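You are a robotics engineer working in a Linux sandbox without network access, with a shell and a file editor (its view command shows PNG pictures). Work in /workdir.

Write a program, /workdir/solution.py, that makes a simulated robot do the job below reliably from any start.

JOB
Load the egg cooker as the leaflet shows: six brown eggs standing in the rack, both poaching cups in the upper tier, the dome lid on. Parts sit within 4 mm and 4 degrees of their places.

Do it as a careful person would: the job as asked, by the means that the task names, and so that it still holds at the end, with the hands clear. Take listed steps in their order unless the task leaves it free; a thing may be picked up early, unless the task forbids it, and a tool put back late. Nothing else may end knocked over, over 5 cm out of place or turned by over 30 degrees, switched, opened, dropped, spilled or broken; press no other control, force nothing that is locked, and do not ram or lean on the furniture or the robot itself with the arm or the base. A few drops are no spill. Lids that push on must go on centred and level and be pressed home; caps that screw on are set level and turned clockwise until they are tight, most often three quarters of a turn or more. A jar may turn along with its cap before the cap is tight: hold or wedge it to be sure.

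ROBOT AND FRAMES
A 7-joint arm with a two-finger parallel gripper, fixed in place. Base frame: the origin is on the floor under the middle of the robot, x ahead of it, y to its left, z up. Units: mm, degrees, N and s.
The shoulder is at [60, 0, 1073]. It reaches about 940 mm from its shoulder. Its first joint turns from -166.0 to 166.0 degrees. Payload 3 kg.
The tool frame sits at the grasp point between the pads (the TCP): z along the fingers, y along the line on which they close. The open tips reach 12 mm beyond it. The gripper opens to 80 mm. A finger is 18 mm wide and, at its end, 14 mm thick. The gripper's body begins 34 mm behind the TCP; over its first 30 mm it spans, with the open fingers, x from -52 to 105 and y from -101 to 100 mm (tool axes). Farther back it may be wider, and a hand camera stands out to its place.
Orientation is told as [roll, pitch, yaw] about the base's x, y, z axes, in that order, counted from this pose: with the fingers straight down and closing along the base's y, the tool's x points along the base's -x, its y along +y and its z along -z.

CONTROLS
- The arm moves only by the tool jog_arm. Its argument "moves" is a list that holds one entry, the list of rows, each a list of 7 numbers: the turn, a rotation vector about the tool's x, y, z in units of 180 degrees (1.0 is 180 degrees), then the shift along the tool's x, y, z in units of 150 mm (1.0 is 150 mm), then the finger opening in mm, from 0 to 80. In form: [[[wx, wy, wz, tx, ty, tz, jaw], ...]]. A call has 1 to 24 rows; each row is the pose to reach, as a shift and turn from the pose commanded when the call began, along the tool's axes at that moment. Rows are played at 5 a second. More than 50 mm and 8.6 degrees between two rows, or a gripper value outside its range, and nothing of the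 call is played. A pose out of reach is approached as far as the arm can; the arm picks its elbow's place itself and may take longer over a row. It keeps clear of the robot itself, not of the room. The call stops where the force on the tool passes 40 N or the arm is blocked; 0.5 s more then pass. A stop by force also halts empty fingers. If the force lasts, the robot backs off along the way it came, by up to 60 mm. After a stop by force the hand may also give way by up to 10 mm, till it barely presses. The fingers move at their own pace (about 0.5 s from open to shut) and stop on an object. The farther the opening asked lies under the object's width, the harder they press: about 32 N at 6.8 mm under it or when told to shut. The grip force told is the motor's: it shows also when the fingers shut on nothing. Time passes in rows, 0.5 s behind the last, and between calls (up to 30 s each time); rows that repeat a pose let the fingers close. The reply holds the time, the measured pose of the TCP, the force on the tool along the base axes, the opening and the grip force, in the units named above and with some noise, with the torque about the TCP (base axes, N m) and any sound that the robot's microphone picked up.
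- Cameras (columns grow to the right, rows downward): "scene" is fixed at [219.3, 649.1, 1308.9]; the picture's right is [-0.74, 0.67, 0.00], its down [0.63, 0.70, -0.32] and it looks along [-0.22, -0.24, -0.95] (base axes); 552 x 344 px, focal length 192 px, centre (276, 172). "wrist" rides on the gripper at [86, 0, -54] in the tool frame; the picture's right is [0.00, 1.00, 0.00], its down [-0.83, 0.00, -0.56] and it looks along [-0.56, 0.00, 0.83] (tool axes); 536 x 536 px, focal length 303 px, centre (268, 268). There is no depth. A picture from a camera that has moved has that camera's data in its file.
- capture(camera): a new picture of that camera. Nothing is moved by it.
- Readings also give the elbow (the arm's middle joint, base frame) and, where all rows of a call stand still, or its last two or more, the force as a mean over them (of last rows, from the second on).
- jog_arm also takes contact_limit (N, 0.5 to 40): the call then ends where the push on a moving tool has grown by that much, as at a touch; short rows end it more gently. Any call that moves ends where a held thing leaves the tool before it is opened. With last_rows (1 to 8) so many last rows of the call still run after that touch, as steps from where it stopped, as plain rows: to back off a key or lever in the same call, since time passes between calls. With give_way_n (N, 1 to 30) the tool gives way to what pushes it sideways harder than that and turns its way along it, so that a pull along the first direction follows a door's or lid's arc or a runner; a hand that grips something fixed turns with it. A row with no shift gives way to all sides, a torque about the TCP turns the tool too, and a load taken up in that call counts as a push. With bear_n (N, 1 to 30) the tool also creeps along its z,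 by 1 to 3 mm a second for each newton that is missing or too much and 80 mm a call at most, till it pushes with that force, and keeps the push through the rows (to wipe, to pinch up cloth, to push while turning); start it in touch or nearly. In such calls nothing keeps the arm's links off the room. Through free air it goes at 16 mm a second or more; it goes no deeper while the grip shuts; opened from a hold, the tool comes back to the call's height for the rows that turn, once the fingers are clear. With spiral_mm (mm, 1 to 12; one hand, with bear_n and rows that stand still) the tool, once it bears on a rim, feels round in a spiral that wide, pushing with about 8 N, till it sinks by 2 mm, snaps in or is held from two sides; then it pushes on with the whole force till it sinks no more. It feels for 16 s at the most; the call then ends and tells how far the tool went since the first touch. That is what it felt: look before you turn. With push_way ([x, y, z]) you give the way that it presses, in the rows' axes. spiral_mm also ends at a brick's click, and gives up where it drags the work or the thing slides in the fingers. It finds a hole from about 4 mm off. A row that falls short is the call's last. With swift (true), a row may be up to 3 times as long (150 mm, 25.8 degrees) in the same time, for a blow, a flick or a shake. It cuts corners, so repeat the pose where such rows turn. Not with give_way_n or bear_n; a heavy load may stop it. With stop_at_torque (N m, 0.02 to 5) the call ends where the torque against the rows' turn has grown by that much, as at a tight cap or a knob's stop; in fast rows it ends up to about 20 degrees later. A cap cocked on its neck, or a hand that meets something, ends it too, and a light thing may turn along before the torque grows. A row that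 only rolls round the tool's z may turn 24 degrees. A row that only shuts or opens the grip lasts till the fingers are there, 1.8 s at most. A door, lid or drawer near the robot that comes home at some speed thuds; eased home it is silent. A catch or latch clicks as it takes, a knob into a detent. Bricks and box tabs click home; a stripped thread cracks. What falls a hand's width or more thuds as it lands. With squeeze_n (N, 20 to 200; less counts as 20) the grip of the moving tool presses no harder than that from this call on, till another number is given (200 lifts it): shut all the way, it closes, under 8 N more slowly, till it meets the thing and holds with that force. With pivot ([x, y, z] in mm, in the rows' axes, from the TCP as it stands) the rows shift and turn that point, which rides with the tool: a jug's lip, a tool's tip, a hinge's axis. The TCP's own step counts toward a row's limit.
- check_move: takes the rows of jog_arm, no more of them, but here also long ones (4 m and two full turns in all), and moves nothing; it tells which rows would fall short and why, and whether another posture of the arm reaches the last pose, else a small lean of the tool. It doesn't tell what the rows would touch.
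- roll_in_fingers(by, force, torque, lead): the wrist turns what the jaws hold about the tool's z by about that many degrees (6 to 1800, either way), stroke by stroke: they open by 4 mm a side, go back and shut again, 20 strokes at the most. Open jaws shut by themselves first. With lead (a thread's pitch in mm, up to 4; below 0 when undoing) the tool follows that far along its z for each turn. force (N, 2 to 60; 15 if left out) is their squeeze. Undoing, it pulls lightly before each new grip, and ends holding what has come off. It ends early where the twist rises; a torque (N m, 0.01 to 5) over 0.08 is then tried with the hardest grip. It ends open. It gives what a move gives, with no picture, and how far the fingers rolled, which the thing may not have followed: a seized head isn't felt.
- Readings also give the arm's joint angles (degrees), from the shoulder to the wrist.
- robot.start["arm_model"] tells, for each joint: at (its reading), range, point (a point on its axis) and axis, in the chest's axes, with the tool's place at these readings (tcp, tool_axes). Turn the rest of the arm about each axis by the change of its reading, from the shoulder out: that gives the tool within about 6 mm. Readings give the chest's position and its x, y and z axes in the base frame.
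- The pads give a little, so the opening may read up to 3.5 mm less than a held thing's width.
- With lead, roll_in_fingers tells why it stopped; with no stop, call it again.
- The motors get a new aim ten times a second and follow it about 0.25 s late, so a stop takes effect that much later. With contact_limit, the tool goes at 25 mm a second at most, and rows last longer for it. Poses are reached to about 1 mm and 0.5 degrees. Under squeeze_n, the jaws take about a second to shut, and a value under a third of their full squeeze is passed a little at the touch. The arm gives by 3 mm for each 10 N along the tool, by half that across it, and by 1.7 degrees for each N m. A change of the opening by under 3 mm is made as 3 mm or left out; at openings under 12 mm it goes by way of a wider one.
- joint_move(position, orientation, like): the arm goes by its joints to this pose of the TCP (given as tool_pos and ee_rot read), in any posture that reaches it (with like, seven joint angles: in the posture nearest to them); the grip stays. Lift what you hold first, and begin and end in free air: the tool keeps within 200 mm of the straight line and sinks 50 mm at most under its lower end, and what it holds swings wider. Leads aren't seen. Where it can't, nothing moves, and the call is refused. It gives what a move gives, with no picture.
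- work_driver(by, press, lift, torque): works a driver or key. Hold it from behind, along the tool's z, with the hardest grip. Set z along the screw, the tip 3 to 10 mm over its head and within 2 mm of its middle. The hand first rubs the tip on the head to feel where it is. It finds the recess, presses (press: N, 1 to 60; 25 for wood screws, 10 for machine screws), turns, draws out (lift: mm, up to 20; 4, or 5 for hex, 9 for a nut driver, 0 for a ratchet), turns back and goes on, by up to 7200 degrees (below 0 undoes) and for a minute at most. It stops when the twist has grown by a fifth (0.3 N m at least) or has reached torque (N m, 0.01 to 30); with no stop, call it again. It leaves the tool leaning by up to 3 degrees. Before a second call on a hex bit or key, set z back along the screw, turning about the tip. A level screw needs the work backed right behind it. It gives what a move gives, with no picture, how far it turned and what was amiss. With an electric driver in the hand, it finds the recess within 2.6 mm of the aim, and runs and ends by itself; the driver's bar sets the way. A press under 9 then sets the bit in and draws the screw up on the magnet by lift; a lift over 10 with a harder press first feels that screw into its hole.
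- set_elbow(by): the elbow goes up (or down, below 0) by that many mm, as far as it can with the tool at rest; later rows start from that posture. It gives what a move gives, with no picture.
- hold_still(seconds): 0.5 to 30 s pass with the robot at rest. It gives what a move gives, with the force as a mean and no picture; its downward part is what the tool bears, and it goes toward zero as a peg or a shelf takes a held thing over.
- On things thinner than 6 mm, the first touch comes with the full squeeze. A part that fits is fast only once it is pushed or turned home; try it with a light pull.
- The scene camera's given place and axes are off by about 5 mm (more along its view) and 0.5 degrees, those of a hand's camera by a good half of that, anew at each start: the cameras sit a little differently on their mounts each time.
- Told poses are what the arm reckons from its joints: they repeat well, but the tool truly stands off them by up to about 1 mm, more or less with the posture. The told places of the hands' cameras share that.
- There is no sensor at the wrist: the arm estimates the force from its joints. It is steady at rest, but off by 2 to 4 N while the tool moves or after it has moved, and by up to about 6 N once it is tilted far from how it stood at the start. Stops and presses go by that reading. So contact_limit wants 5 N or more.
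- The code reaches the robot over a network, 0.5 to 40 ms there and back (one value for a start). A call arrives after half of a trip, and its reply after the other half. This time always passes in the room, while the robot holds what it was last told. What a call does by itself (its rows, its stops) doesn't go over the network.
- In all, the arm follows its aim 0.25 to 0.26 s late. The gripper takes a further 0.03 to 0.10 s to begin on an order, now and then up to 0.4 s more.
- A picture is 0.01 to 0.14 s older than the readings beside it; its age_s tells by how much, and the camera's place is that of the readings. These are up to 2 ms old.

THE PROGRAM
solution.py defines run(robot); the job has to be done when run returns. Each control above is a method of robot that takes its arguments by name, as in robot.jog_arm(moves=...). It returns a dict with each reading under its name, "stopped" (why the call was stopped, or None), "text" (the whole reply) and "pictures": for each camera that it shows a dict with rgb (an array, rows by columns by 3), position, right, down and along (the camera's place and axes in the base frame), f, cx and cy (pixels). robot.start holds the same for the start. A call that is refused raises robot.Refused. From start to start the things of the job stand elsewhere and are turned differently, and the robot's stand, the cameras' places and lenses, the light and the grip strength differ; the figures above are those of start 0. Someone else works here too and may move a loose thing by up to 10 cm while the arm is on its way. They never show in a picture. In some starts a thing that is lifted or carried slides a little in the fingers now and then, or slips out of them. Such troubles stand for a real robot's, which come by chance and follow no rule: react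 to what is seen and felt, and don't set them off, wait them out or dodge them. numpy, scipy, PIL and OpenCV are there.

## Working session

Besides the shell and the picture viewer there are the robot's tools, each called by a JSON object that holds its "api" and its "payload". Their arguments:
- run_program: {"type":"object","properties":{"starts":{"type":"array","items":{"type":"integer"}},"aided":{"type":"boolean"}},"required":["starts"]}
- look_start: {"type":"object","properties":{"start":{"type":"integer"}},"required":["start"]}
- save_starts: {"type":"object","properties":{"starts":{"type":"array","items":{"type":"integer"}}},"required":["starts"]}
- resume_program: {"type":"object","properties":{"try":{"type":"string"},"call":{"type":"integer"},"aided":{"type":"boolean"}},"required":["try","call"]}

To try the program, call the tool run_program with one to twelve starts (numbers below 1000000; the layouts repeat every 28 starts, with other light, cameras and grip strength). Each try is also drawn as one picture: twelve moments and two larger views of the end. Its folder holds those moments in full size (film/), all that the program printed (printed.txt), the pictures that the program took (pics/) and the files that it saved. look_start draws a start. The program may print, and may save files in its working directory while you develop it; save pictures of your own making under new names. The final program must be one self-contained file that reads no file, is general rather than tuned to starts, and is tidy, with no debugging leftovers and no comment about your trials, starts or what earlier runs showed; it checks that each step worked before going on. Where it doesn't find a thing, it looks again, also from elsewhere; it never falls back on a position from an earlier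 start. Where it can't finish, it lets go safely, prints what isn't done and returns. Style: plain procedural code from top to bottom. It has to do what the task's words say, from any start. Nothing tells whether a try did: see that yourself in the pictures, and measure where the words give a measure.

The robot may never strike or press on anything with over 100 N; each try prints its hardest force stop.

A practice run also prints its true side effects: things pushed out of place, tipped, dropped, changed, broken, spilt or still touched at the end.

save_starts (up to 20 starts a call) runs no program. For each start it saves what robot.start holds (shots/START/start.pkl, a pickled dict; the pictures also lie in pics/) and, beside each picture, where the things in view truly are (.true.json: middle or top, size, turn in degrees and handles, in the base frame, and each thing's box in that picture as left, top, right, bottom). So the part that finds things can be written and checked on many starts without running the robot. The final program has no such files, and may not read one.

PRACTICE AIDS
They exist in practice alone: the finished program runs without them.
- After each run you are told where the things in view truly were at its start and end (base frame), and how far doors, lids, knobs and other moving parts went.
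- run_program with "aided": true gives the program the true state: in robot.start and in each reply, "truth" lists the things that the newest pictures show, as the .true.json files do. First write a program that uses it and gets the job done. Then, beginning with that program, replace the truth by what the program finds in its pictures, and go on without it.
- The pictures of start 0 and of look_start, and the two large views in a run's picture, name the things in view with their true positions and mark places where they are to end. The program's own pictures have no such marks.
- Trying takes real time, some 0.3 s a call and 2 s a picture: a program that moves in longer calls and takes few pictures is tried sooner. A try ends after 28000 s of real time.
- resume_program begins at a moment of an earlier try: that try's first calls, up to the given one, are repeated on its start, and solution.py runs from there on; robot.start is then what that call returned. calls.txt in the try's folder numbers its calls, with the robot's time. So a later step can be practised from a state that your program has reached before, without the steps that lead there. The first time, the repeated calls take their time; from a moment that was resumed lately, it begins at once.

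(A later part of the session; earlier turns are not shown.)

```bash
cd /workdir && cat dev/p1_head.py dev/p2_vision.py
```

```text
"""Load the egg cooker as its leaflet shows: rack, six eggs, upper tier, two cups, lid.

Units are mm, degrees and N. A pose is a pair (point, axes) in the base frame; a part's
origin is the middle of its foot, an egg's is its middle. Parts are found by laying their
known outlines on the pictures of the hand's camera, which is first calibrated on the cooker.
"""
from collections import namedtuple
from types import SimpleNamespace

import cv2
import numpy as np
from scipy.ndimage import map_coordinates, maximum_filter, uniform_filter1d
from scipy.optimize import least_squares, linear_sum_assignment
from scipy.spatial.transform import Rotation

UP = np.array([0.0, 0.0, 1.0])
UPRIGHT = np.eye(3)
HAND_DOWN = np.diag([-1.0, 1.0, -1.0])
CAMERA_PLACE = np.array([86.2, 0.0, -54.2])
CAMERA_AXES = np.array([[0, 1, 0], [-0.8271, 0, -0.5621], [-0.5621, 0, 0.8271]]).T
GAMMA = 2.2  # a pixel's value to this power is the light that fell on it

# Round edges of the parts: distance from the axis, bearing, radius, height, whether it is the
# upper edge of its wall, and +1 for a rim or -1 for a hole.
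EDGES = {
    "base": [(0, 0, 94.7, 60, True, 1), (0, 0, 74.9, 43.8, True, -1)],
    "rack": [(0, 0, 79.9, 4, True, 1)]
    + [(52, a, 16.2, 3.8, True, -1) for a in range(0, 360, 60)]
    + [(r, a, 3.7, 3.9, True, -1) for r in (24, 68) for a in range(30, 360, 60)],
    "tier": [(0, 0, 87.9, 70, True, 1)]
    + [(44, a, 25.7, 69.8, True, -1) for a in (0, 180)]
    + [(r, a + b, 3.1, 69.7, True, -1) for a in (90, 270)
       for r, b in ((40, 0), (62, 0), (56.5, 22.9), (56.5, -22.9))],
    "cup": [(0, 0, 29.1, 28.6, True, 1), (0, 0, 28.7, 14.5, False, 1)],
    "knob": [(0, 0, 15.6, 78.7, True, 1), (0, 0, 13.5, 58, False, 1)],
}
EDGES["lid"] = EDGES["knob"] + [(0, 0, 88.5, 3.6, True, 1), (0, 0, 88.3, 0, False, 1),
                                (0, 0, 84, 4.6, True, -1), (0, 0, 84.8, 0, False, -1)]
# The egg's radius and height from its tip down to its blunt end.
EGG_PROFILE = np.array([(20.7 * np.sin(a) * (1 - 0.135 * np.cos(a)), 28.2 * np.cos(a))
                        for a in np.linspace(0, np.pi, 300)])
# The bulk of the parts as stacks of flat rings: height, inner radius, outer radius.
BULK = {
    "base": [(60, 88, 95), (52, 81.5, 95)],
    "rack": [(3, 0, 80)] + [(z, 0, 6) for z in range(11, 52, 8)],
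    "tier": [(z, 86, 88) for z in (20, 40)] + [(68, 0, 88), (78, 84, 86)]
    + [(z, 0, 6) for z in range(75, 108, 8)],
    "cup": [(z, 0, 29) for z in (15, 22, 29)],
    "lid": [(30, 0, 88), (50, 0, 75), (58, 0, 50), (82, 0, 16)],
    "egg": [(z, 0, r) for r, z in EGG_PROFILE[12::24]],
}
REPEAT = {"rack": 60, "tier": 180}  # the turn after which a part looks the same
COUNT = {"rack": 1, "egg": 6, "tier": 1, "cup": 2, "lid": 1}
# The share of a part's outline that has to lie on edges for the part to count as seen.
SURE = {"base": 0.55, "rack": 0.5, "tier": 0.5, "cup": 0.5, "egg": 0.5, "lid": 0.3}
Grip = namedtuple("Grip", [
    "height",   # of the grip over the part's origin
    "leans",    # of the hand, to choose from
    "wide",     # opening outside the cooker
    "narrow",   # opening inside it
    "width",    # between the pads
    "squeeze",
    "doubt",    # a slide in the fingers that seems smaller than this is passed over
    "outlook",  # heights over the seat from which the cooker shows past the held part
    "hover",    # the height from which the part is lowered
    "press",    # how far the arm goes on after the touch, to press it home
])
GRIPS = {
    "rack": Grip(33, (34, 36, 38, 42, 46, 52), 50, 40, 11.5, 40, 0, (28, 60), 28, 1),
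    "egg": Grip(1, (0, 12, 24), 54, 47, 39.7, 20, 1.8, (70, 110), 25, 2.5),
    "tier": Grip(93, (34, 42), 50, 40, 11.5, 60, 0, (), 60, 2),
    "cup": Grip(30, (0, 12, 24, 36, -15), 76, 68, 57, 20, 2, (70, 110), 35, 1.5),
    "lid": Grip(75, (25, 35, 45), 60, 60, 31, 60, 4, (), 50, 4),
}
# Where a part belongs: on what, how far from its axis, how high over its origin.
SEATS = {"rack": ("base", 0, 44), "egg": ("rack", 52, 23), "tier": ("base", 0, 52),
         "cup": ("tier", 44, 54), "lid": ("tier", 0, 70)}

state = SimpleNamespace()


class Slipped(Exception):
    """The part is not between the fingers."""


class Stuck(Exception):
    """The job can't be carried on."""


class OutOfReach(Stuck):
    """No pose of the hand will do."""


# ---------------------------------------------------------------- geometry

def turn(vector):
    return Rotation.from_rotvec(vector, degrees=True).as_matrix()


def turn_of(axes):
    return Rotation.from_matrix(axes).as_rotvec(degrees=True)


def yawed(angle):
    return turn(UP * angle)


def heading(angle):
    angle = np.radians(angle)
    return np.stack([np.cos(angle), np.sin(angle), 0 * angle], -1)


def bearing(vector):
    return np.degrees(np.arctan2(vector[1], vector[0]))


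def wrapped(angle, period=360):
    return (angle + period / 2) % period - period / 2


def apart(a, b):
    return np.hypot(a[0] - b[0], a[1] - b[1])


def at_height(point, z):
    return np.array([point[0], point[1], z])


def raised(pose, height):
    return pose[0] + height * UP, pose[1]


def yaw_of(axes):
    return bearing((axes[0, 0] + axes[1, 1], axes[1, 0] - axes[0, 1]))


def tilt_of(axes):
    """The shortest turn that takes the upright to the z axis, as a rotation vector."""
    return unit(np.cross(UP, axes[:, 2])) * np.degrees(np.arccos(np.clip(axes[2, 2], -1, 1)))


def joined(a, b):
    return a[0] + a[1] @ b[0], a[1] @ b[1]


def inverse(pose):
    return -pose[1].T @ pose[0], pose[1].T


def difference(a, b):
    """How unlike two poses are: in mm or in degrees, whichever is more."""
    return max(np.linalg.norm(a[0] - b[0]), np.linalg.norm(turn_of(a[1].T @ b[1])))


def unit(vectors):
    return vectors / (np.linalg.norm(vectors, axis=-1, keepdims=True) + 1e-9)


# ---------------------------------------------------------------- pictures

def make_shot(picture, tool=None, gap=None):
    """A picture with its camera; the hand's camera comes with the tool's pose and opening."""
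    place = np.array(picture["position"], float)
    axes = np.array([picture["right"], picture["down"], picture["along"]], float).T
    if tool is not None:
        place = tool[0] + axes @ CAMERA_AXES.T @ CAMERA_PLACE
    light = cv2.GaussianBlur(picture["rgb"].astype(np.float32) ** GAMMA, (0, 0), 0.6)
    shot = SimpleNamespace(rgb=light ** (1 / GAMMA), told=(place, axes), focal=picture["f"],
                           centre=np.array([picture["cx"], picture["cy"]]) - 0.5, tool=tool)
    shot.clear = np.zeros(shot.rgb.shape[:2], np.uint8)
    shot.clear[3:-3, 3:-3] = 1
    if tool is not None:
        hide_hand(shot, gap)
    return shot


def hide_hand(shot, gap):
    """Strike the fingers and the gripper's body out of a picture of the hand's camera."""
    blocks = [[(x, side * (gap / 2 + y), z) for x in (-10, 10) for y, z in section]
              for side in (-1, 1)
              for section in ([(-1.5, 13), (16, 13), (16, -7), (-1.5, -7)],
                              [(6, -2), (17, -2), (29, -20), (29, -45), (6, -45)])]
    blocks.append([(9, y, z) for y in (-90, 90) for z in (-32, -60)])
    place, axes = joined((CAMERA_PLACE, CAMERA_AXES), mount())
    for block in blocks:
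        seen = (np.array(block) - place) @ axes
        corners = seen[:, :2] / seen[:, 2:] * shot.focal + shot.centre
        cv2.fillConvexPoly(shot.clear, cv2.convexHull(corners.astype(np.int32)), 0)


def mount():
    """How the hand's camera truly sits, relative to its told pose."""
    return state.mount[:3], turn(state.mount[3:])


def camera(shot):
    return shot.told if shot.tool is None else joined(shot.told, mount())


def project(shot, points):
    eye, axes = camera(shot)
    seen = (points - eye) @ axes
    return seen[..., :2] / np.maximum(seen[..., 2:], 1) * shot.focal + shot.centre


def ground_point(shot, pixel, z):
    """Where the ray through a pixel is at height z."""
    eye, axes = camera(shot)
    ray = axes @ np.append((pixel - shot.centre) / shot.focal, 1)
    return eye + ray * (z - eye[2]) / min(ray[2], -0.1)


def sample(image, pixels):
    if image.ndim == 3:
        return np.stack([sample(image[..., k], pixels) for k in range(3)], -1)
    return map_coordinates(image, [pixels[..., 1], pixels[..., 0]], order=1, mode="nearest")


def tone(kind, rgb):
    """A measure that is higher on the part than around it, in light and in shadow."""
    red, green, blue = np.moveaxis(rgb, -1, 0)
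    if kind in ("base", "knob", "lid"):
        return (green - red) / (green + red + 20) * (3 if kind == "lid" else 1)
    if kind in ("rack", "tier"):
        return 0.5 * np.log(rgb.min(-1) + 15)
    return (red - blue) / (red + blue + 20)


# ---------------------------------------------------------------- outlines and their fit

def egg_point(normals):
    """The points of the egg's shell that have these normals."""
    flat = np.linalg.norm(normals[:, :2], axis=1)
    radius, height = EGG_PROFILE[(np.c_[flat, normals[:, 2]] @ EGG_PROFILE.T).argmax(1)].T
    return np.c_[unit(normals[:, :2]) * radius[:, None], height]


def outline(kind, pose, eye, holes=True):
    """Points of a part's outline seen from the eye, and the way out of the part at each."""
    eye = pose[1].T @ (eye - pose[0])
    if kind == "egg":
        toward = unit(eye)
        side = unit(np.cross(toward, (0.3, 0.1, 0.9)))
        around = heading(np.arange(0, 360, 3)) @ np.array([side, np.cross(toward, side), toward])
        normals = around
        for _ in range(3):
            sine = (egg_point(normals) * normals).sum(1, keepdims=True) / np.linalg.norm(eye)
            sine = np.minimum(sine, 0.9)
            normals = around * np.sqrt(1 - sine ** 2) + toward * sine
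        return egg_point(normals), normals
    points, normals = [], []
    for offset, direction, radius, height, upper, side in EDGES[kind]:
        if offset and not holes:
            continue
        radial = heading(np.linspace(0, 360, int(10 + 1.6 * radius), endpoint=False))
        ring = offset * heading(direction) + radius * radial + height * UP
        wall_shows = side * (radial * unit(eye - ring)).sum(1)
        keep = (wall_shows < (0.3 if kind == "base" and side < 0 else 0.12)) == upper
        across = unit(np.cross(ring - eye, np.cross(UP, radial)))
        across *= np.sign((across * radial).sum(1, keepdims=True)) * side
        points.append(ring[keep])
        normals.append(across[keep])
    return np.vstack(points), np.vstack(normals)


def hidden(thing, shot, points):
    """Which of a thing's points other things hide; an egg doesn't show against an egg either."""
    eye = camera(shot)[0]
    covered = np.zeros(len(points), bool)
    if thing.kind == "egg" and thing is not state.held:  # its foot is in the holder or the rack
        covered = points[:, 2] < thing.pose[0][2] - 16
    for other in state.things:
        if other is thing or (other.kind == thing.kind and not thing.known):
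            continue
        place, axes = joined(shot.tool, state.grip) if other is state.held else other.pose
        start, ways = (eye - place) @ axes, (points - eye) @ axes
        depth = 3 if other.kind == thing.kind else 1
        for height, inner, outer in BULK[other.kind]:
            share = (height - start[2]) / (ways[:, 2] - 1e-6)
            radius = np.linalg.norm(start[:2] + share[:, None] * ways[:, :2], axis=1)
            covered |= (share > 0) & (share < depth) & (radius > inner - 0.5) & (radius < outer + 1.5)
    return covered


def match_edges(thing, pose, shot, reach):
    """For each outline point in view: the picture's edge within reach (px) across the outline."""
    eye, axes = camera(shot)
    points, normals = outline(thing.kind, pose, eye)
    placed = pose[0] + points @ pose[1].T
    pixels = project(shot, placed)
    shown = (sample(shot.clear, pixels) > 0.5) & ~hidden(thing, shot, placed)
    points, pixels = points[shown], pixels[shown]
    across = unit((normals[shown] @ pose[1].T @ axes)[:, :2])
    steps = np.arange(-reach - 2.5, reach + 2.6, 0.25)
    colours = sample(shot.rgb, pixels[:, None] + steps[:, None] * across[:, None])
    if thing.kind == "lid" and len(points):  # its foot ring is faint behind the glass
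        colours = uniform_filter1d(colours, 5, axis=0)
    level, steps = tone(thing.kind, colours), steps[4:-4]
    drop = level[:, :-8] - level[:, 8:]
    if thing is state.held and thing.kind == "egg":  # it may lie against anything, wood too
        drop = 0.3 * np.linalg.norm(np.log((colours[:, :-8] + 15) / (colours[:, 8:] + 15)), axis=-1)
    best = (drop * (np.abs(steps) <= reach) * (1 - 0.3 * np.abs(steps) / reach)).argmax(1)
    change = np.linalg.norm(colours[:, 2:-6] ** GAMMA - colours[:, 6:-2] ** GAMMA, axis=-1)
    change *= np.abs(steps - steps[best, None]) <= 1.5
    weight = np.maximum(change - 0.5 * change.max(1, keepdims=True), 0) + 1e-9
    found = drop[np.arange(len(best)), best] > 0.035
    edges = pixels + across * ((weight * steps).sum(1) / weight.sum(1))[:, None]
    return SimpleNamespace(shot=shot, points=points[found], edges=edges[found],
                           across=across[found], shown=len(points))


def fit(thing, shots, slack=(10, 10, 5, 2, 2, 5), reach=6, pose=None, frame=UPRIGHT, calibrate=False):
    """Lay a thing's outline on the pictures' edges, starting from its pose or the one given.

    slack tells how far the pose may be off (shift and turn, in the frame's axes) and reach how
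    far an edge is sought (px). With calibrate the mount of the hand's camera is fitted too.
    Returns the pose and the share of the outline in view that lies on an edge, in the worst picture.
    """
    pose = pose or thing.pose
    slack = np.r_[slack, 0.3, (4, 4, 8, 0.5, 0.5, 0.5) if calibrate else ()]
    slack[5] = slack[5] if thing.kind in REPEAT else 0.01
    change = np.zeros(len(slack))

    def changed(values):
        if calibrate:
            state.mount = values[7:].copy()
        return pose[0] + frame @ values[:3], turn(frame @ values[3:6]) @ pose[1]

    def misses(values):
        point, axes = changed(values)
        return [((project(m.shot, point + m.points @ axes.T) - m.edges) * m.across).sum(1) + values[6]
                for m in matches]

    for width in (reach, reach, reach * 0.6, 3, 2, 2):
        matches = [match_edges(thing, changed(change), shot, max(width, 2)) for shot in shots]
        if sum(len(m.points) for m in matches) < 15:
            return pose, 0.0
        for _ in range(2):
            weight = 0.4 / np.hypot(max(width / 5, 0.4), np.concatenate(misses(change)))
            change = least_squares(lambda v: np.r_[np.concatenate(misses(v)) * weight, v / slack],
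                                   change, x_scale=slack, max_nfev=3).x
    shares = [(np.abs(miss) < 1).sum() / max(m.shown, 25) for m, miss in zip(matches, misses(change))]
    return changed(change), min(shares)
```

```bash
cd /workdir && cat dev/p3_find.py dev/p4_move.py
```

```text
# ---------------------------------------------------------------- finding things

def new_thing(kind, pose, known=False):
    """slot is the bearing of its seat on the part under it, once it has been put there."""
    return SimpleNamespace(kind=kind, pose=pose, known=known, slot=None)


def the(kind):
    return next(thing for thing in state.things if thing.kind == kind)


def loose(kind):
    return [thing for thing in state.things if thing.kind == kind and thing.slot is None]


def seated(kind):
    return [thing for thing in state.things if thing.kind == kind and thing.slot is not None]


def in_cooker(thing):
    return apart(thing.pose[0], the("base").pose[0]) < 90


def slopes(kind, shot, blur):
    """The rise of a kind's tone to the right and downward, and where the picture is clear."""
    level = cv2.GaussianBlur(tone(kind, shot.rgb), (0, 0), blur)
    down, right = np.gradient(level * blur)
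    return np.dstack([right, down, shot.clear])


def edge_scores(kind, shot, slope, points, axes, holes):
    """How well a part's outline lies on edges if it stands at each of these nearby points."""
    eye, view = camera(shot)
    rim, normals = outline(kind, (points.mean(0), axes), eye, holes)
    every = 1 if holes else max(len(rim) // 40, 1)
    across = unit((normals[::every] @ axes.T @ view)[:, :2])
    pixels = project(shot, points[:, None] + rim[::every] @ axes.T)
    pixels = np.rint(np.clip(pixels, 0, np.array(slope.shape[1::-1]) - 1)).astype(int)
    seen = slope[pixels[..., 1], pixels[..., 0]]
    drop = np.tanh(-(seen[..., :2] * across).sum(-1) / 0.04) * seen[..., 2]
    return drop.sum(1) / np.maximum(seen[..., 2].sum(1), 0.7 * len(across))


def candidates(kind, shot, centre, radius, most, lean=UPRIGHT):
    """The likeliest poses of a part within a radius of the centre, at its height."""
    kind = "knob" if kind == "lid" else kind
    pixel = np.linalg.norm(camera(shot)[0] - centre) / shot.focal
    step = max(2.5 * pixel, 2.0)
    slope = slopes(kind, shot, 0.7 * step / pixel)
    offsets = np.arange(-radius, radius + step, step)
    grid = centre + np.dstack(np.meshgrid(offsets, offsets, 0))
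    scores = np.zeros(grid.shape[:2])
    for i in range(0, len(offsets), 24):
        for j in range(0, len(offsets), 24):
            tile = grid[i:i + 24, j:j + 24]
            scores[i:i + 24, j:j + 24] = edge_scores(
                kind, shot, slope, tile.reshape(-1, 3), lean, False).reshape(tile.shape[:2])
    peaks = (scores == maximum_filter(scores, int(30 / step))) & (scores > 0.25)
    poses = []
    for point in grid[peaks][np.argsort(-scores[peaks])[:most]]:
        turns = [lean @ yawed(yaw) for yaw in range(0, REPEAT.get(kind, 1), 3)]
        poses.append((point, max(turns, key=lambda a: edge_scores(kind, shot, slope, point[None], a, True)[0])))
    return poses


def right_colour(kind, pose, shot):
    """Eggs are brown, cups yellow and the lid's knob is teal; the others go by their shape."""
    if kind not in ("egg", "cup", "lid"):
        return True
    radius, height = {"egg": (10, 3), "cup": (24, 26), "lid": (10, 75)}[kind]
    spots = pose[0] + (height * UP + radius * heading(np.arange(0, 360, 20))) @ pose[1].T
    red, green, blue = np.median(sample(shot.rgb, project(shot, spots)), 0) + 5
    if kind == "lid":
        return green > 1.1 * red
    yellow = green ** 2 / (red * blue)  # a warm or cool cast leaves this as it is
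    return red > 1.3 * blue and (yellow > 1.45 if kind == "cup" else 0.7 < yellow < 1.45)


def find(kind, shot, centre, radius):
    """The poses of all parts of a kind that show near the centre, the clearest first."""
    found = []
    for pose in candidates(kind, shot, centre, radius, COUNT.get(kind, 1) + 4):
        if right_colour(kind, pose, shot):
            slack = (10, 10, 10, 2, 2, 5) if kind in REPEAT else (10, 10, 1, 0.3, 0.3, 1)
            found.append(fit(new_thing(kind, pose), [shot], slack))
    poses = []
    for pose, share in sorted(found, key=lambda result: -result[1]):
        if share > SURE[kind] and all(apart(pose[0], other[0]) > 35 for other in poses):
            poses.append(pose)
    return poses


def note_places(kind, poses):
    """Give the loose things of a kind the nearest of these poses; return those that got one."""
    poses = [pose for pose in poses if all(apart(pose[0], t.pose[0]) > 25 for t in seated(kind))]
    things, noted = loose(kind), []
    costs = np.array([[apart(t.pose[0], pose[0]) ** 2 for pose in poses] for t in things])
    pairs = dict(zip(*linear_sum_assignment(costs.reshape(len(things), len(poses)))[::-1]))
    for k, pose in enumerate(poses):
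        if k in pairs:
            things[pairs[k]].pose = pose
            noted.append(things[pairs[k]])
        elif len(seated(kind)) + len(loose(kind)) < COUNT[kind]:
            state.things.append(new_thing(kind, pose, known=True))
            noted.append(state.things[-1])
    return noted


def best_fit(thing, shots, starts, slack, reach, frame=UPRIGHT):
    """Fit from one starting pose after the other, till the outline lies well."""
    best = (thing.pose, 0.0)
    for pose in starts:
        best = max(best, fit(thing, shots, slack, reach, pose, frame), key=lambda result: result[1])
        if best[1] > SURE[thing.kind] + 0.25:
            break
    return best


def spot_fallen(thing, shots):
    """The pose of a part that fell near its noted place, at any height and leaning too, or None."""
    kind, best = thing.kind, (thing.pose, 0.0)
    others = [t.pose[0] for t in state.things if t.kind == kind and t is not thing]
    for tilt in [0 * UP, *(24 * heading(np.arange(0, 360, 60)))]:
        for z in state.table + np.arange(0, 160, 12):
            centre = at_height(thing.pose[0], z)
            for pose in candidates(kind, shots[0], centre, 170, len(others) + 2, turn(tilt)):
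                if right_colour(kind, pose, shots[0]):
                    pose, share = fit(thing, shots, (15, 15, 15, 10, 10, 10), 20, pose)
                    free = all(apart(pose[0], other) > 25 for other in others)
                    if share > best[1] and free and pose[0][2] > state.table - 5:
                        best = pose, share
        if best[1] > SURE[kind] - 0.1:
            return best[0]
    return None


def spot_base(shot):
    """The cooker's base in a picture, at whatever height it stands, and how well it fits."""
    teal = (tone("base", shot.rgb) > 0.12) & (shot.clear > 0)
    boxes = cv2.connectedComponentsWithStats(teal.astype(np.uint8))[2][1:]
    best = (None, 0.0)
    for left, top, width, height, _ in sorted(boxes, key=lambda box: -box[4])[:3]:
        for drop in 150 * 1.1 ** np.arange(18):
            z = camera(shot)[0][2] - drop
            centre = ground_point(shot, np.array([left + width / 2, top + height / 2]), z) - 60 * UP
            size = 190 * shot.focal / np.linalg.norm(centre - camera(shot)[0])
            if 0.6 < max(width, height) / size < 1.7:
                for pose in candidates("base", shot, centre, 60, 1):
                    result = fit(new_thing("base", pose), [shot], (30, 30, 30, 0.3, 0.3, 1))
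                    best = max(best, result, key=lambda r: r[1])
    return best


def lamp_bearing(shot, base):
    """The bearing of the orange lamp on the base's wall, or None if it doesn't show."""
    angles = np.arange(0, 360, 0.25)
    wall = base + 93 * heading(angles)
    pixels = project(shot, wall + np.arange(18, 37)[:, None, None] * UP)
    shows = (heading(angles) * unit(camera(shot)[0] - wall)).sum(1) > 0.35
    orange = uniform_filter1d(-tone("base", sample(shot.rgb, pixels)), 5, axis=0)
    middle = uniform_filter1d(orange, 24, mode="wrap")
    contrast = middle - np.maximum(np.roll(middle, 40, 1), np.roll(middle, -40, 1))
    contrast *= shows & (sample(shot.clear, pixels) > 0.5) & (middle > 0.05)
    row, column = np.unravel_index(contrast.argmax(), contrast.shape)
    if contrast[row, column] < 0.2:
        return None
    near = np.arange(-32, 33)
    profile = orange[row].take(column + near, mode="wrap")
    weight = np.clip(profile - middle[row, column] + 0.7 * contrast[row, column],
                     0, 0.4 * contrast[row, column])
    return angles[column] + 0.25 * (weight @ near) / weight.sum()


# ---------------------------------------------------------------- moving

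def tool_pose():
    turned = Rotation.from_euler("xyz", state.reading["ee_rot"], degrees=True).as_matrix()
    return np.array(state.reading["tool_pos"], float), turned @ HAND_DOWN


def azimuth(point):
    return bearing(point - state.shoulder)


def hand_axes(outward, lean, spin):
    """Fingers leaning toward a bearing; at a spin of 180 the camera is on that side."""
    return yawed(outward) @ turn((0, -lean, 0)) @ yawed(spin) @ HAND_DOWN


def lean_and_spin(pose):
    """The hand's lean as a rotation vector, and its spin counted from the way out of the arm."""
    lean = tilt_of(pose[1] @ HAND_DOWN)
    yaw = yaw_of(turn(-lean) @ pose[1] @ HAND_DOWN)
    return lean, wrapped(yaw - azimuth(pose[0]) - 47) + 47


def wrist(pose):
    """The middle of the arm's wrist: behind the hand, and off its axis toward the shoulder."""
    along = pose[1][:, 2]
    inward = state.shoulder - pose[0]
    return pose[0] - 207 * along + 88 * unit(inward - (inward @ along) * along)


def reachable(pose):
    return np.linalg.norm(wrist(pose) - state.shoulder) < 714 and -105 < lean_and_spin(pose)[1] < 200


def hand_points(opening):
    """Points on the fingers and on the front of the gripper's body, in the tool's frame."""
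    fingers = [(x, side * (opening / 2 + y), z) for side in (-1, 1) for x in (-9, 0, 9)
               for y, z in ((0, 12), (7, 12), (14.5, 12), (0, -4), (14.5, -4), (20.5, -12), (26.5, -20))]
    body = [(x, y, -34) for x in (-40, 0, 50, 100) for y in range(-100, 101, 25)]
    return np.array(fingers + body)


def rings(but):
    """The rings of all things but one: x, y, height, inner radius, outer radius."""
    return np.array([(*(thing.pose[0] + height * thing.pose[1][:, 2]), inner, outer)
                     for thing in state.things if thing is not but
                     for height, inner, outer in BULK[thing.kind]]).reshape(-1, 5)


def safe_level(start, goal):
    """The height at which the hand and its load clear everything between two poses."""
    near = rings(state.held)
    way = (goal[0] - start[0])[:2]
    share = np.clip((near[:, :2] - start[0][:2]) @ way / (way @ way + 1), 0, 1)
    off = np.linalg.norm(start[0][:2] + share[:, None] * way - near[:, :2], axis=1)
    top = near[off < near[:, 4] + 150, 2].max(initial=state.table + 60)
    hang = max(-(hand_points(80) @ axes[2]).min() for axes in (start[1], goal[1]))
    if state.held:
        foot = -(start[1] @ state.grip[0])[2] + (28 if state.held.kind == "egg" else 0)
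        hang = max(hang, foot + 15)  # it may slide down on the way
    return top + hang + 16


def line(start, goal, step=40):
    """Poses from start to goal in steps that a row can take, within the wrist's range."""
    (lean_a, spin_a), (lean_b, spin_b) = lean_and_spin(start), lean_and_spin(goal)
    yaw_a, yaw_b = spin_a + azimuth(start[0]), spin_b + azimuth(goal[0])
    turning = np.hypot(yaw_b - yaw_a, np.linalg.norm(lean_b - lean_a))
    count = int(max(np.linalg.norm(goal[0] - start[0]) / step, turning / 6)) + 1
    return [(start[0] + s * (goal[0] - start[0]),
             turn(lean_a + s * (lean_b - lean_a)) @ yawed(yaw_a + s * (yaw_b - yaw_a)) @ HAND_DOWN)
            for s in np.arange(1, count + 1) / count]


def follow(poses, **options):
    """Play the poses as rows. Returns True if a touch, a force or the arm's reach ended the move.

    Rows count from the pose last commanded, which isn't told: state.aim reckons it, and is drawn
    a little toward the measured pose after each call.
    """
    for first in range(0, len(poses), 20):
        chunk = poses[first:first + 20]
        steps = [joined(inverse(state.aim), pose) for pose in chunk]
        rows = [[*map(float, turn_of(axes) / 180), *map(float, shift / 150), float(state.jaw)]
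                for shift, axes in steps]
        state.reading = state.robot.jog_arm(moves=[rows], **options)
        stopped = state.reading["stopped"]
        shift, axes = joined(inverse(chunk[-1]), tool_pose())
        trust = 1 if stopped or np.linalg.norm(shift) > 3 else 0.3
        state.aim = joined(chunk[-1], (trust * shift, turn(trust * turn_of(axes))))
        if state.held and state.reading["finger_gap"] < GRIPS[state.held.kind].width - 7:
            raise Slipped
        if stopped or difference(chunk[-1], state.aim) > 8:
            return True
    return False


def travel(goal):
    """Go to a pose, over everything that stands on the way, and come to rest there."""
    for _ in range(3):
        corners = [state.aim, goal]
        turning = np.linalg.norm(turn_of(goal[1] @ state.aim[1].T))
        if apart(state.aim[0], goal[0]) > 8 or turning > 10:
            level = safe_level(state.aim, goal)
            corners[1:1] = [raised(pose, level - pose[0][2]) for pose in corners if pose[0][2] < level]
        poses = []
        for start, end in zip(corners, corners[1:]):
            poses += line(start, end) + [end]
        if follow(poses + [goal]):
            follow(line(state.aim, raised(state.aim, 40), 10))
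        elif np.linalg.norm(tool_pose()[0] - goal[0]) < 4:
            return
    raise Stuck("the hand can't get to where it should be")


def lower(goal, beyond, force):
    """Come straight down on a pose till something is touched; returns the height left over it.

    The arm lands a little differently each time, so the last bit starts from a well centred stop.
    """
    near, top = raised(goal, 5), (at_height(goal[0], state.aim[0][2]), goal[1])
    for _ in range(5):
        follow(line(state.aim, top))
        if follow(line(top, near, 5) + [near], contact_limit=force):
            return tool_pose()[0][2] - goal[0][2]
        if apart(tool_pose()[0], goal[0]) < 0.45:
            break
        top = raised(goal, 14)
    end = raised(goal, -beyond)
    follow(line(near, end, 2.5) + [end, end], contact_limit=force)
    return tool_pose()[0][2] - goal[0][2]


def set_fingers(opening, **options):
    state.jaw = opening
    follow([state.aim] * (4 if opening else 6), **options)


def rise(height):
    start = raised(state.aim, 15)
    follow(line(state.aim, start, 5) + line(start, raised(state.aim, height), 20))


def snap():
    picture = state.robot.capture(camera="wrist")["pictures"]["wrist"]
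    return make_shot(picture, tool_pose(), state.reading["finger_gap"])


def look_from(pose):
    """A picture from this pose of the hand, or from as near to it as the arm gets."""
    for _ in range(30):
        if not reachable(pose):
            pose = pose[0] - 10 * heading(azimuth(pose[0])), pose[1]
    travel(pose)
    return snap()


def look_at(point, distance, axes):
    return look_from((point - axes @ (distance * CAMERA_AXES[:, 2] + CAMERA_PLACE), axes))
```

```bash
cd /workdir && cat dev/p5_job.py; cat dev/tail.py
```

```text
# ---------------------------------------------------------------- looking round

def find_base():
    """Find the cooker's base in the first pictures, or else by looking round, and look at it."""
    pictures = state.robot.start["pictures"]
    shots = [make_shot(pictures["scene"]),
             make_shot(pictures["wrist"], tool_pose(), state.reading["finger_gap"])]
    home = state.aim[0]
    state.table = home[2] - 200
    for swing, spin in ((0, 180), (-20, 180), (-20, 90), (0, 0), (-45, 180), (15, 180)):
        pose, share = max((spot_base(shot) for shot in shots), key=lambda result: result[1])
        if share > SURE["base"]:
            state.table = pose[0][2]
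            shot = look_at(pose[0], 400, hand_axes(azimuth(pose[0]), 34, 180))
            pose, share = spot_base(shot)
            if share > SURE["base"]:
                state.things.append(new_thing("base", pose, known=True))
                state.table = pose[0][2]
                return shot
        point = state.shoulder + yawed(swing) @ (home - state.shoulder)
        shots = [look_from((point, hand_axes(azimuth(point), 34, spin)))]
    raise Stuck("the cooker's base was not found")


def calibrate(far):
    """Fit the mount of the hand's camera and the base's place to views from all round."""
    base = the("base")
    for _ in range(3):
        over = base.pose[0] + 135 * UP
        shots = [look_from((over, hand_axes(azimuth(over), lean, spin)))
                 for lean, spin in ((30, 180), (0, 180), (0, 90), (0, 0), (0, -90))]
        slack = (10, 10, 10, 0.01, 0.01, 0.01)
        rough, _ = fit(base, [far] + shots, slack, 25, calibrate=True)
        pose, share = fit(base, [far] + shots, slack, 25, rough, calibrate=True)
        if share > SURE["base"]:
            base.pose, state.table = pose, pose[0][2]
            return
        state.mount = np.zeros(6)
        far = look_at(base.pose[0], 400, hand_axes(azimuth(base.pose[0]), 34, 180))
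        base.pose = spot_base(far)[0] or base.pose
    raise Stuck("the views of the base don't agree")


def resting_height(kind):
    """About the height of a part's origin while it waits on a board, an egg in its holder."""
    return state.table + (43 if kind == "egg" else 8)


def survey(kinds):
    """Look over the table on both sides of the cooker till all loose parts of these kinds show."""
    base = the("base").pose[0]
    found = {kind: [] for kind in kinds}
    for swing, lean, spin in ((20, 34, 180), (-24, 34, 180), (0, 34, 180), (20, 10, 90), (-24, 10, 90),
                              (-24, 0, -90), (20, 0, -90), (0, 0, 0), (0, 0, 180)):
        point = at_height(state.shoulder + yawed(swing) @ (base - state.shoulder), state.table + 290)
        shot = look_from((point - 30 * heading(azimuth(point)), hand_axes(azimuth(point), lean, spin)))
        middle = ground_point(shot, shot.centre - (0, 40), state.table)
        for kind in kinds:
            placed = [thing.pose for thing in seated(kind)]
            for pose in find(kind, shot, at_height(middle, resting_height(kind)), 300):
                if all(apart(pose[0], other[0]) > 30 for other in found[kind] + placed):
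                    found[kind].append(pose)
        kinds = [kind for kind in kinds if len(found[kind] + seated(kind)) < COUNT[kind]]
        if not kinds:
            break
    for kind, poses in found.items():
        noted = note_places(kind, poses)
        state.things = [t for t in state.things if t.kind != kind or t.slot is not None
                        or any(t is other for other in noted)]


def hunt(thing, slot):
    """Look for a part that has fallen or is missing: nearby, then over the whole table.

    Returns the part, or None if it wasn't nearby.
    """
    centre = at_height(thing.pose[0], state.table + 60)
    thing.slot, state.jaw = None, 80
    shots = [look_at(centre, 330, hand_axes(azimuth(centre), lean, spin))
             for lean, spin in ((34, 180), (10, 90), (0, 0))]
    pose = spot_fallen(thing, shots)
    if pose is None:
        survey([thing.kind])
        return None
    thing.pose = pose
    if np.linalg.norm(pose[0] - seat(thing.kind, slot)[0]) < 6:
        thing.slot = slot
    return thing


def shift_cooker(part, point, yaw):
    """Give a part of the cooker a new place and yaw; the rest of it goes along."""
    spin = wrapped(yaw - yaw_of(part.pose[1]), REPEAT.get(part.kind, 360))
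    shift = joined((at_height(point, 0), yawed(spin)), (-at_height(part.pose[0], 0), UPRIGHT))
    for thing in state.things:
        if thing.kind == "base" or thing.slot is not None:
            thing.pose = joined(shift, thing.pose)


def still_there(kind, shot):
    """Measure the base or a part that sits in it; False if it doesn't show where it was."""
    thing = the(kind)
    pose, share = fit(thing, [shot], (3, 3, 0.02, 0.01, 0.01, 1), 6)
    if share > SURE[kind]:
        thing.pose = pose
    return share > SURE[kind]


def read_lamp():
    """Take the base's yaw from the lamp on its wall; the rack and the tier are lined up with it."""
    point = the("base").pose[0]
    front = azimuth(point) + 180
    sides = [front + swing for swing in (0, 45, -45, 90, -90)]
    for _ in range(6):
        side = sides.pop(0)
        shot = look_at(point + 30 * UP, 250, hand_axes(side + 180, 25, 0))
        if fit(the("base"), [shot], (0.5, 0.5, 0.02, 0.01, 0.01, 1), 3)[1] < SURE["base"] - 0.2:
            return False
        lamp = lamp_bearing(shot, point)
        if lamp is not None and (abs(wrapped(lamp - side)) < 12 or abs(wrapped(lamp - front)) > 90):
            shift_cooker(the("base"), point, lamp + 90)
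            return True
        sides.insert(0 if lamp is not None else len(sides), front if lamp is None else lamp)
    return False


def find_cooker_again():
    """Find the cooker's place and yaw after it was moved; once the tier is on, that is what shows."""
    part = (seated("tier") or [the("base")])[0]
    centre = part.pose[0]
    for lean, spin in ((34, 180), (10, 90), (0, 0), (34, 180)):
        shot = look_at(centre, 420, hand_axes(azimuth(centre), lean, spin))
        for point, axes in candidates(part.kind, shot, centre, 160, 3):
            shift_cooker(part, point, yaw_of(axes if part.kind == "tier" else part.pose[1]))
            if fit(part, [shot], (3, 3, 0.02, 0.01, 0.01, 1))[1] > SURE[part.kind]:
                shots = [look_at(point + 60 * UP, 260, hand_axes(azimuth(point), 34, 180)),
                         look_at(point + 60 * UP, 260, hand_axes(azimuth(point), 0, 0))]
                pose, share = fit(part, shots, (5, 5, 0.02, 0.01, 0.01, 2), 8)
                shift_cooker(part, pose[0], yaw_of(pose[1]))
                if share > SURE[part.kind] and (part.kind == "tier" or read_lamp()):
                    return
    raise Stuck("the cooker was not found again")


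# ---------------------------------------------------------------- choosing grips

def seat(kind, slot):
    support, offset, height = SEATS[kind]
    point, yaw = the(support).pose[0], yaw_of(the(support).pose[1])
    return point + offset * heading(yaw + slot) + height * UP, yawed(yaw)


def seat_pose(kind, slot, angle, grip):
    """The pose of the hand in which a part, held with this grip and turned so, is on its seat."""
    point, axes = seat(kind, slot)
    return joined((point, axes @ yawed(angle)), inverse(grip))


def misfit(thing):
    """How far a thing is from its seat: mm and degrees."""
    point, axes = seat(thing.kind, thing.slot)
    angle = np.linalg.norm(tilt_of(thing.pose[1]))
    if thing.kind in REPEAT:
        angle = np.hypot(angle, wrapped(yaw_of(thing.pose[1]) - yaw_of(axes), REPEAT[thing.kind]))
    return np.linalg.norm(thing.pose[0] - point), angle


def room(tool, opening, near):
    """How far each point of the hand and the wrist in this pose stays from the rings and the table."""
    points = np.vstack([tool[0] + hand_points(opening) @ tool[1].T,
                        wrist(tool) - 75 * UP + 45 * heading(np.arange(0, 360, 45))])
    radius = np.linalg.norm(points[:, None, :2] - near[:, :2], axis=-1)
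    aside = np.maximum(radius - near[:, 4], near[:, 3] - radius)
    gaps = np.maximum(aside, points[:, None, 2] - near[:, 2]).min(1)
    return np.minimum(gaps, points[:, 2] - state.table)


def lifted_clear(tool, margin):
    while room(tool, state.jaw, rings(None)).min() < margin:
        tool = raised(tool, 10)
    return tool


def workable(tool):
    return reachable(tool) and reachable(raised(tool, 50))


def best_tool(options, thing, opening):
    """The index of the reachable pose that keeps clearest of other things and suits the arm."""
    near, costs = rings(thing), []
    for tool in options:
        lean, spin = lean_and_spin(tool)
        size = np.linalg.norm(lean)
        awkward = abs(wrapped(bearing(lean) + 90 - azimuth(tool[0]))) * size / 34 + size * 3
        crowding = np.exp(-np.maximum(room(tool, opening, near), -15) / 2.5).sum()
        cost = crowding + 0.02 * awkward + 0.001 * abs(spin - 45)
        costs.append(cost if workable(tool) else np.inf)
    if min(costs, default=np.inf) == np.inf:
        raise OutOfReach(f"the arm can't reach there with the {thing.kind}")
    return int(np.argmin(costs))


def opening_for(thing):
    grip = GRIPS[thing.kind]
    return grip.narrow if in_cooker(thing) else grip.wide


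def grip_point(thing, slot):
    """An egg that goes between two others is held higher, to keep the fingers over the rim."""
    height = GRIPS[thing.kind].height
    if thing.kind == "egg":
        height += 4.5 * ({(slot - 60) % 360, (slot + 60) % 360} <= {t.slot for t in seated("egg")})
    return thing.pose[0] + height * thing.pose[1][:, 2]


def grasp_pose(thing, slot, hold):
    tilt = tilt_of(thing.pose[1])
    return grip_point(thing, slot), turn(tilt) @ hand_axes(*hold, 180)


def choose_hold(thing, slot):
    """The bearing and the lean of the hand with which a thing can be taken and put on its seat."""
    def suits_seat(hold):
        grip = joined(inverse(grasp_pose(thing, slot, hold)), thing.pose)
        return any(workable(seat_pose(thing.kind, slot, angle, grip))
                   for angle in range(0, 360, REPEAT.get(thing.kind, 60)))

    holds = [(outward, lean) for lean in GRIPS[thing.kind].leans for outward in range(0, 360, 5)
             if suits_seat((outward, lean))]
    options = [grasp_pose(thing, slot, hold) for hold in holds]
    return holds[best_tool(options, thing, opening_for(thing))]


# ---------------------------------------------------------------- taking and putting

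def pick_out(thing, shot):
    """Bring a thing's pose up to date from one picture; False if it doesn't show there."""
    if in_cooker(thing) or np.linalg.norm(tilt_of(thing.pose[1])) > 5:
        pose, share = fit(thing, [shot], (3, 3, 2, 3, 3, 3), 10)
        if share > SURE[thing.kind]:
            thing.pose = pose
        return True
    noted = note_places(thing.kind, find(thing.kind, shot, thing.pose[0], 140))
    return any(thing is other for other in noted)


def study(thing, slot):
    """Measure a thing from several sides and stay over it. Returns the hold, or None if it's gone."""
    for _ in range(3):
        state.jaw = opening_for(thing)
        point, axes = grasp_pose(thing, slot, choose_hold(thing, slot))
        spin = lean_and_spin((point, axes))[1]
        sides = [lifted_clear((point + 100 * UP, axes @ yawed(90 if spin > 45 else -90)), 25)]
        if thing.kind == "egg" and thing.slot is not None:  # its lean is hard to see
            sides = [(point + 55 * UP, hand_axes(azimuth(point), 0, other))
                     for other in ((-90, 0, 90, 180) if spin > 45 else (180, 90, 0, -90))]
        shots = [look_from(pose) for pose in sides]
        if not pick_out(thing, shots[0]):
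            return None
        if apart(grip_point(thing, slot), point) > 40:
            continue
        hold = choose_hold(thing, slot)
        shots.append(look_from(lifted_clear(raised(grasp_pose(thing, slot, hold), 50), 5)))
        starts = [raised(thing.pose, height) for height in (0, -7, 7)]
        pose, share = best_fit(thing, shots, starts, (8, 8, 8, 4, 4, 5), 12)
        if share > SURE[thing.kind]:
            thing.pose = pose
            return hold
    return None


def take(thing, slot, hold):
    grip, grasp = GRIPS[thing.kind], grasp_pose(thing, slot, hold)
    if lower(grasp, 0, 8) > 3:
        raise Slipped
    set_fingers(0, squeeze_n=grip.squeeze)
    if abs(state.reading["finger_gap"] - grip.width) > 4:
        raise Slipped
    state.held, state.taken_at, state.gap = thing, tool_pose(), state.reading["finger_gap"]
    point, axes = joined(inverse(tool_pose()), thing.pose)
    off_centre = joined(inverse(tool_pose()), (grip_point(thing, slot), UPRIGHT))[0][1]
    state.grip = point - (0, off_centre, 0), axes
    thing.slot = None
    rise(40)


def check_grip(shot):
    """Measure how the part sits in the fingers; it may have slid or swung between the pads."""
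    thing, tool = state.held, shot.tool
    swings, slack = (0, 7, -7, 14, -14), (3, 3, 3, 3, 3, 3)
    if thing.kind == "egg":  # its outline hardly changes with a swing
        swings, slack = (0,), (1.2, 0.5, 2, 1, 0.5, 1)
    starts = [joined(tool, joined((np.zeros(3), turn((0, swing, 0))), state.grip)) for swing in swings]
    starts = [raised(pose, -drop) for drop in (0, 5, 10, 15) for pose in starts]
    pose, share = best_fit(thing, [shot], starts, slack, 12, yawed(bearing(tool[1][:, 1]) - 90))
    if share > SURE[thing.kind] and difference(pose, starts[0]) > GRIPS[thing.kind].doubt:
        state.grip = joined(inverse(tool), pose)


def let_go(opening):
    state.held = None
    set_fingers(opening)
    rise(50)


def slid_far():
    """A part that has slid to the fingers' tips lets them close a little further."""
    return state.reading["finger_gap"] < state.gap - 1.8


def put(thing, slot):
    """Set the held part on its seat and let go. If that can't be done, put the part back."""
    grip, support = GRIPS[thing.kind], SEATS[thing.kind][0]

    def tool_for(angle):
        return seat_pose(thing.kind, slot, angle, state.grip)

    angles = range(0, 360, REPEAT.get(thing.kind, 3))
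    angle = angles[best_tool([tool_for(a) for a in angles], thing, grip.narrow)]
    seen = not grip.outlook or slid_far() or any(
        still_there(support, look_from(raised(tool_for(angle), height))) for height in grip.outlook)
    for _ in range(4):
        if not seen or slid_far():
            break
        goal = tool_for(angle)
        shot = look_from(raised(goal, grip.hover))
        check_grip(shot)
        still_there(support, shot)
        if difference(goal, tool_for(angle)) < 3 and -5 < lower(tool_for(angle), 7, 6) < 3:
            follow([raised(state.aim, -grip.press)] * 3)
            thing.pose, thing.slot = joined(tool_pose(), state.grip), slot
            let_go(grip.narrow)
            return True
    put_back()
    find_cooker_again()
    if thing.kind == "tier":  # it may have come down on the eggs
        inspect("egg")
    return False


def put_back():
    """Set the held part down where it was taken."""
    travel(raised(state.taken_at, 40))
    lower(state.taken_at, 7, 6)
    let_go(opening_for(state.held))


def slide_rack(grasp, goal):
    """Take the top of the rack's post in one pose of the hand and slide it to another."""
    state.jaw = 22
    travel(raised(grasp, 50))
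    if lower(grasp, 0, 8) < 3:
        set_fingers(0, squeeze_n=GRIPS["rack"].squeeze)
        follow(line(state.aim, goal, 1.5) + [goal, goal])
    let_go(22)


def pull_rack_nearer():
    """A rack that is too far out to be lifted may still be reached with the fingers' tips."""
    rack = the("rack")
    outward, axes = heading(azimuth(rack.pose[0])), hand_axes(azimuth(rack.pose[0]), 42, 180)
    still_there("rack", look_from((rack.pose[0] + 100 * UP, axes)))
    point = rack.pose[0] + 46 * UP - 9 * outward
    slide_rack((point, axes), (point + UP - 25 * outward, axes))
    rack.pose = rack.pose[0] - 25 * outward, rack.pose[1]


def centre_rack():
    """Slide the loaded rack back to its place."""
    rack, (point, axes) = the("rack"), seat("rack", 0)
    options = [(rack.pose[0] + 42 * UP, hand_axes(outward, 0, 180)) for outward in range(0, 360, 10)]
    grasp = options[best_tool(options, rack, 22)]
    spin = yawed(wrapped(yaw_of(axes) - yaw_of(rack.pose[1]), REPEAT["rack"]))
    slide_rack(grasp, (at_height(point, grasp[0][2] + 1), spin @ grasp[1]))


def install(kind, slot):
    """Bring a part of this kind to its seat, and see that it sits there."""
    thing, puts = next((t for t in seated(kind) if t.slot == slot), None), 0
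    for _ in range(12):
        if thing is None:
            if not loose(kind):
                survey([kind])
            if not loose(kind):
                raise Stuck(f"no {kind} was found")
            thing = min(loose(kind), key=lambda t: apart(t.pose[0], the("base").pose[0]))
        try:
            hold = study(thing, slot)
        except OutOfReach:
            if kind != "rack":
                raise
            pull_rack_nearer()
            continue
        if hold is None:
            thing = hunt(thing, slot)
            continue
        if thing.slot is not None and max(misfit(thing)) < min(2.1 + 0.2 * puts, 3.4):
            return
        opening = opening_for(thing)
        try:
            take(thing, slot, hold)
            puts += put(thing, slot)
        except Slipped:
            thing.pose = at_height(state.aim[0], thing.pose[0][2]), UPRIGHT
            let_go(opening)
            thing = hunt(thing, slot)
    raise Stuck(f"the {kind} could not be seated")


def inspect(kind):
    """Measure the seated parts of a kind once more, from all round, and set right those that are off."""
    for _ in range(4):
        state.jaw = 80
        over = raised(seat(kind, 0), 65)[0]
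        over = at_height(the("base").pose[0], over[2])
        shots = [look_from((over, hand_axes(azimuth(over), 0, spin))) for spin in range(-100, 200, 59)]
        off = []
        for thing in [the(SEATS[kind][0])] + seated(kind):
            thing.pose, _ = fit(thing, shots, (3, 3, 2, 4, 4, 3), 8)
            if thing.kind == kind and max(misfit(thing)) > 2.6:
                off.append(thing.slot)
        if kind == "egg" and max(misfit(the("rack"))) > 2:
            centre_rack()
        elif not off:
            return
        for slot in off:
            install(kind, slot)


def run(robot):
    state.robot, state.reading, state.jaw = robot, robot.start, 80
    state.aim, state.mount, state.things, state.held = tool_pose(), np.zeros(6), [], None
    state.shoulder = np.add(robot.start["chest position"], robot.start["arm_model"]["point"][1])
    to_do = list(COUNT)
    try:
        calibrate(find_base())
        survey(to_do)
        if not read_lamp():
            find_cooker_again()
        for kind, count in COUNT.items():
            for slot in range(0, 360, 360 // count):
                install(kind, slot)
            if count > 1:
                inspect(kind)
            to_do.remove(kind)
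        print("The egg cooker is loaded.")
    except (Stuck, robot.Refused) as trouble:
        print(f"Stopped: {trouble}. Not done: {', '.join(to_do)}.")
        if state.held:
            put_back()
    rise(80)


# ================= development logging
import pickle as _pk, traceback as _tb, time as _time
_L = SimpleNamespace(truth=[], f=None, n=0, rec=[], last={}, was=None)
_NAME = {"base": "base", "rack": "rack", "egg": "brown", "tier": "tier", "cup": "cup", "lid": "lid"}
_MID = {"base": 30, "rack": 25.5, "egg": 0, "tier": 53.5, "cup": 14.5, "lid": 41}
def _log(*a):
    print("%6.1f #%d" % (state.reading["time_s"], _L.n), *a, file=_L.f, flush=True)
def _f(p): return "[%.1f %.1f %.1f] yaw %.1f tilt(%.1f %.1f)" % (*p[0], yaw_of(p[1]), *np.degrees(np.arcsin(p[1][:2, 2])))
def _vs(kind, pose):
    mid = pose[0] + _MID[kind] * pose[1][:, 2]
    c = [t for t in _L.truth if _NAME[kind] in t["name"] and "leaflet" not in t["name"]]
    if not c: return _f(pose)
    t = min(c, key=lambda t: np.linalg.norm(mid - t["centre"]))
    return _f(pose) + " ERR (%.1f %.1f %.1f) yaw %s truetilt %s" % (*(mid - t["centre"]), "%.1f" % wrapped(yaw_of(pose[1]) - t["yaw"], REPEAT.get(kind, 360)) if kind in ("rack", "tier", "base") else "-", t["tilt"])
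class _R:
    def __init__(s, r): s.r = r; s.start = r.start; s.Refused = r.Refused
    def capture(s, **k):
        r = s.r.capture(**k); _L.n += 1
        t = r.get("truth", []); _L.truth = t["things"] if isinstance(t, dict) else t
        _L.rec.append(dict(n=_L.n, tool=tool_pose(), gap=state.reading["finger_gap"], truth=_L.truth, mount=state.mount.copy(),
             things=[(t.kind, t.pose, t.slot, t is state.held) for t in state.things], grip=getattr(state, "grip", None)))
        for x in _L.truth:
            old = _L.last.setdefault(x["name"], [])
            d = min([np.linalg.norm(np.subtract(y, x["centre"])) for y in old] + [1e4])
            if d > 3:
                old.append(x["centre"])
                if 1e4 > d > 6 and _L.n > 1 and len(old) > (6 if "brown" in x["name"] else 2 if "cup" in x["name"] else 1) and apart(x["centre"], state.aim[0]) > 12 and x["centre"][2] < 805: _log("MOVED?", x["name"], x["centre"], x["yaw"], x["tilt"], round(d))
        return r
    def jog_arm(s, **k):
        r = s.r.jog_arm(**k)
        t = r.get("truth", []); _L.now = t["things"] if isinstance(t, dict) else t
        if r["stopped"] and "contact_limit" not in k: _log("STOP", r["stopped"][:110], r["tool_pos"], r["finger_gap"], r["wrist_force"])
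        if state.held and abs(r["finger_gap"] - getattr(_L, "gap", 0)) > 0.9 and _L.was is state.held: _log("GAP", state.held.kind, _L.gap, "->", r["finger_gap"], "from", state.aim[0].round(), "to", r["tool_pos"], "taken", state.taken_at[0].round())
        _L.gap, _L.was = r["finger_gap"], state.held
        if "sound" in r["text"].lower() or "heard" in r["text"].lower(): _log("SOUND", [l for l in r["text"].split("\n") if "sound" in l.lower() or "heard" in l.lower()])
        return r
    def __getattr__(s, n): return getattr(s.r, n)
def _wrap(name, after):
    old = globals()[name]
    def new(*a, **k):
        try: r = old(*a, **k)
        except Slipped: 
            _log("SLIPPED in", name, state.reading["tool_pos"], state.reading["finger_gap"]); raise
        after(r, *a, **k); return r
    globals()[name] = new
def _bf(r, *a, **k): _L.share = r[1]
_wrap("best_fit", _bf)
_wrap("survey", lambda r, kinds: _log("survey", kinds, [(t.kind, t.pose[0].round().tolist()) for t in state.things if t.kind in kinds]))
_wrap("calibrate", lambda r, *a: _log("calib", state.mount.round(2), _vs("base", the("base").pose)))
_wrap("read_lamp", lambda r: _log("lamp", r, _vs("base", the("base").pose), "share %.2f" % _L.fshare))
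_wrap("study", lambda r, t, s: _log("study", t.kind, s, r, _vs(t.kind, t.pose), "share %.2f" % getattr(_L, "share", 0), "" if t.slot is None else "MISFIT %.1f %.1f" % misfit(t)))
_wrap("check_grip", lambda r, shot: _log("  grip", state.held.kind, state.grip[0].round(1), _vs(state.held.kind, joined(shot.tool, state.grip)), "share %.2f" % _L.share, "gap", state.reading["finger_gap"]))
def _ft(r, *a, **k): _L.fshare = r[1]
_fit0 = fit
_wrap("fit", _ft)
_wrap("still_there", lambda r, kind, shot: _log("  support", kind, r, _vs(kind, the(kind).pose), "share %.2f" % _L.fshare))
_wrap("put_back", lambda r: _log("PUTBACK"))
_wrap("find_cooker_again", lambda r: _log("REFOUND", _vs("base", the("base").pose)))
_wrap("lower", lambda r, goal, beyond, force: _log("  lower %.1f" % r, (tool_pose()[0] - goal[0]).round(1), state.reading["wrist_force"], "spin %.0f" % lean_and_spin(goal)[1], "wrist", wrist(goal).round(), "j5 %.0f" % state.reading["joint angles"][4], "elbow", np.round(state.reading["elbow"])))
_wrap("inspect", lambda r, kind: [_log("inspect", t.kind, t.slot, _vs(t.kind, t.pose), "MISFIT %.1f %.1f" % misfit(t)) for t in [the(SEATS[kind][0])] + seated(kind)])
_wrap("pull_rack_nearer", lambda r: _log("PULL RACK"))
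_wrap("centre_rack", lambda r: _log("CENTRE RACK"))
_wrap("spot_fallen", lambda r, t, shots: _log("HUNT", t.kind, r is not None, _vs(t.kind, r or t.pose), "share %.2f" % (_fit0(t, shots, (3, 3, 3, 3, 3, 3), 3, r)[1] if r else 0), [(x["centre"], x["tilt"]) for x in _L.truth if _NAME[t.kind] in x["name"] and "leaflet" not in x["name"]]))
_wrap("take", lambda r, *a: None)
_wrap("put", lambda r, *a: None)
_run = run
def run(robot):
    _L.f = open("log.txt", "w"); t0 = _time.process_time()
    try: _run(_R(robot))
    except Exception: print(_tb.format_exc()[-700:])
    _log("end cpu %.0f" % (_time.process_time() - t0))
    _pk.dump(_L.rec, open("rec.pkl", "wb"))
```

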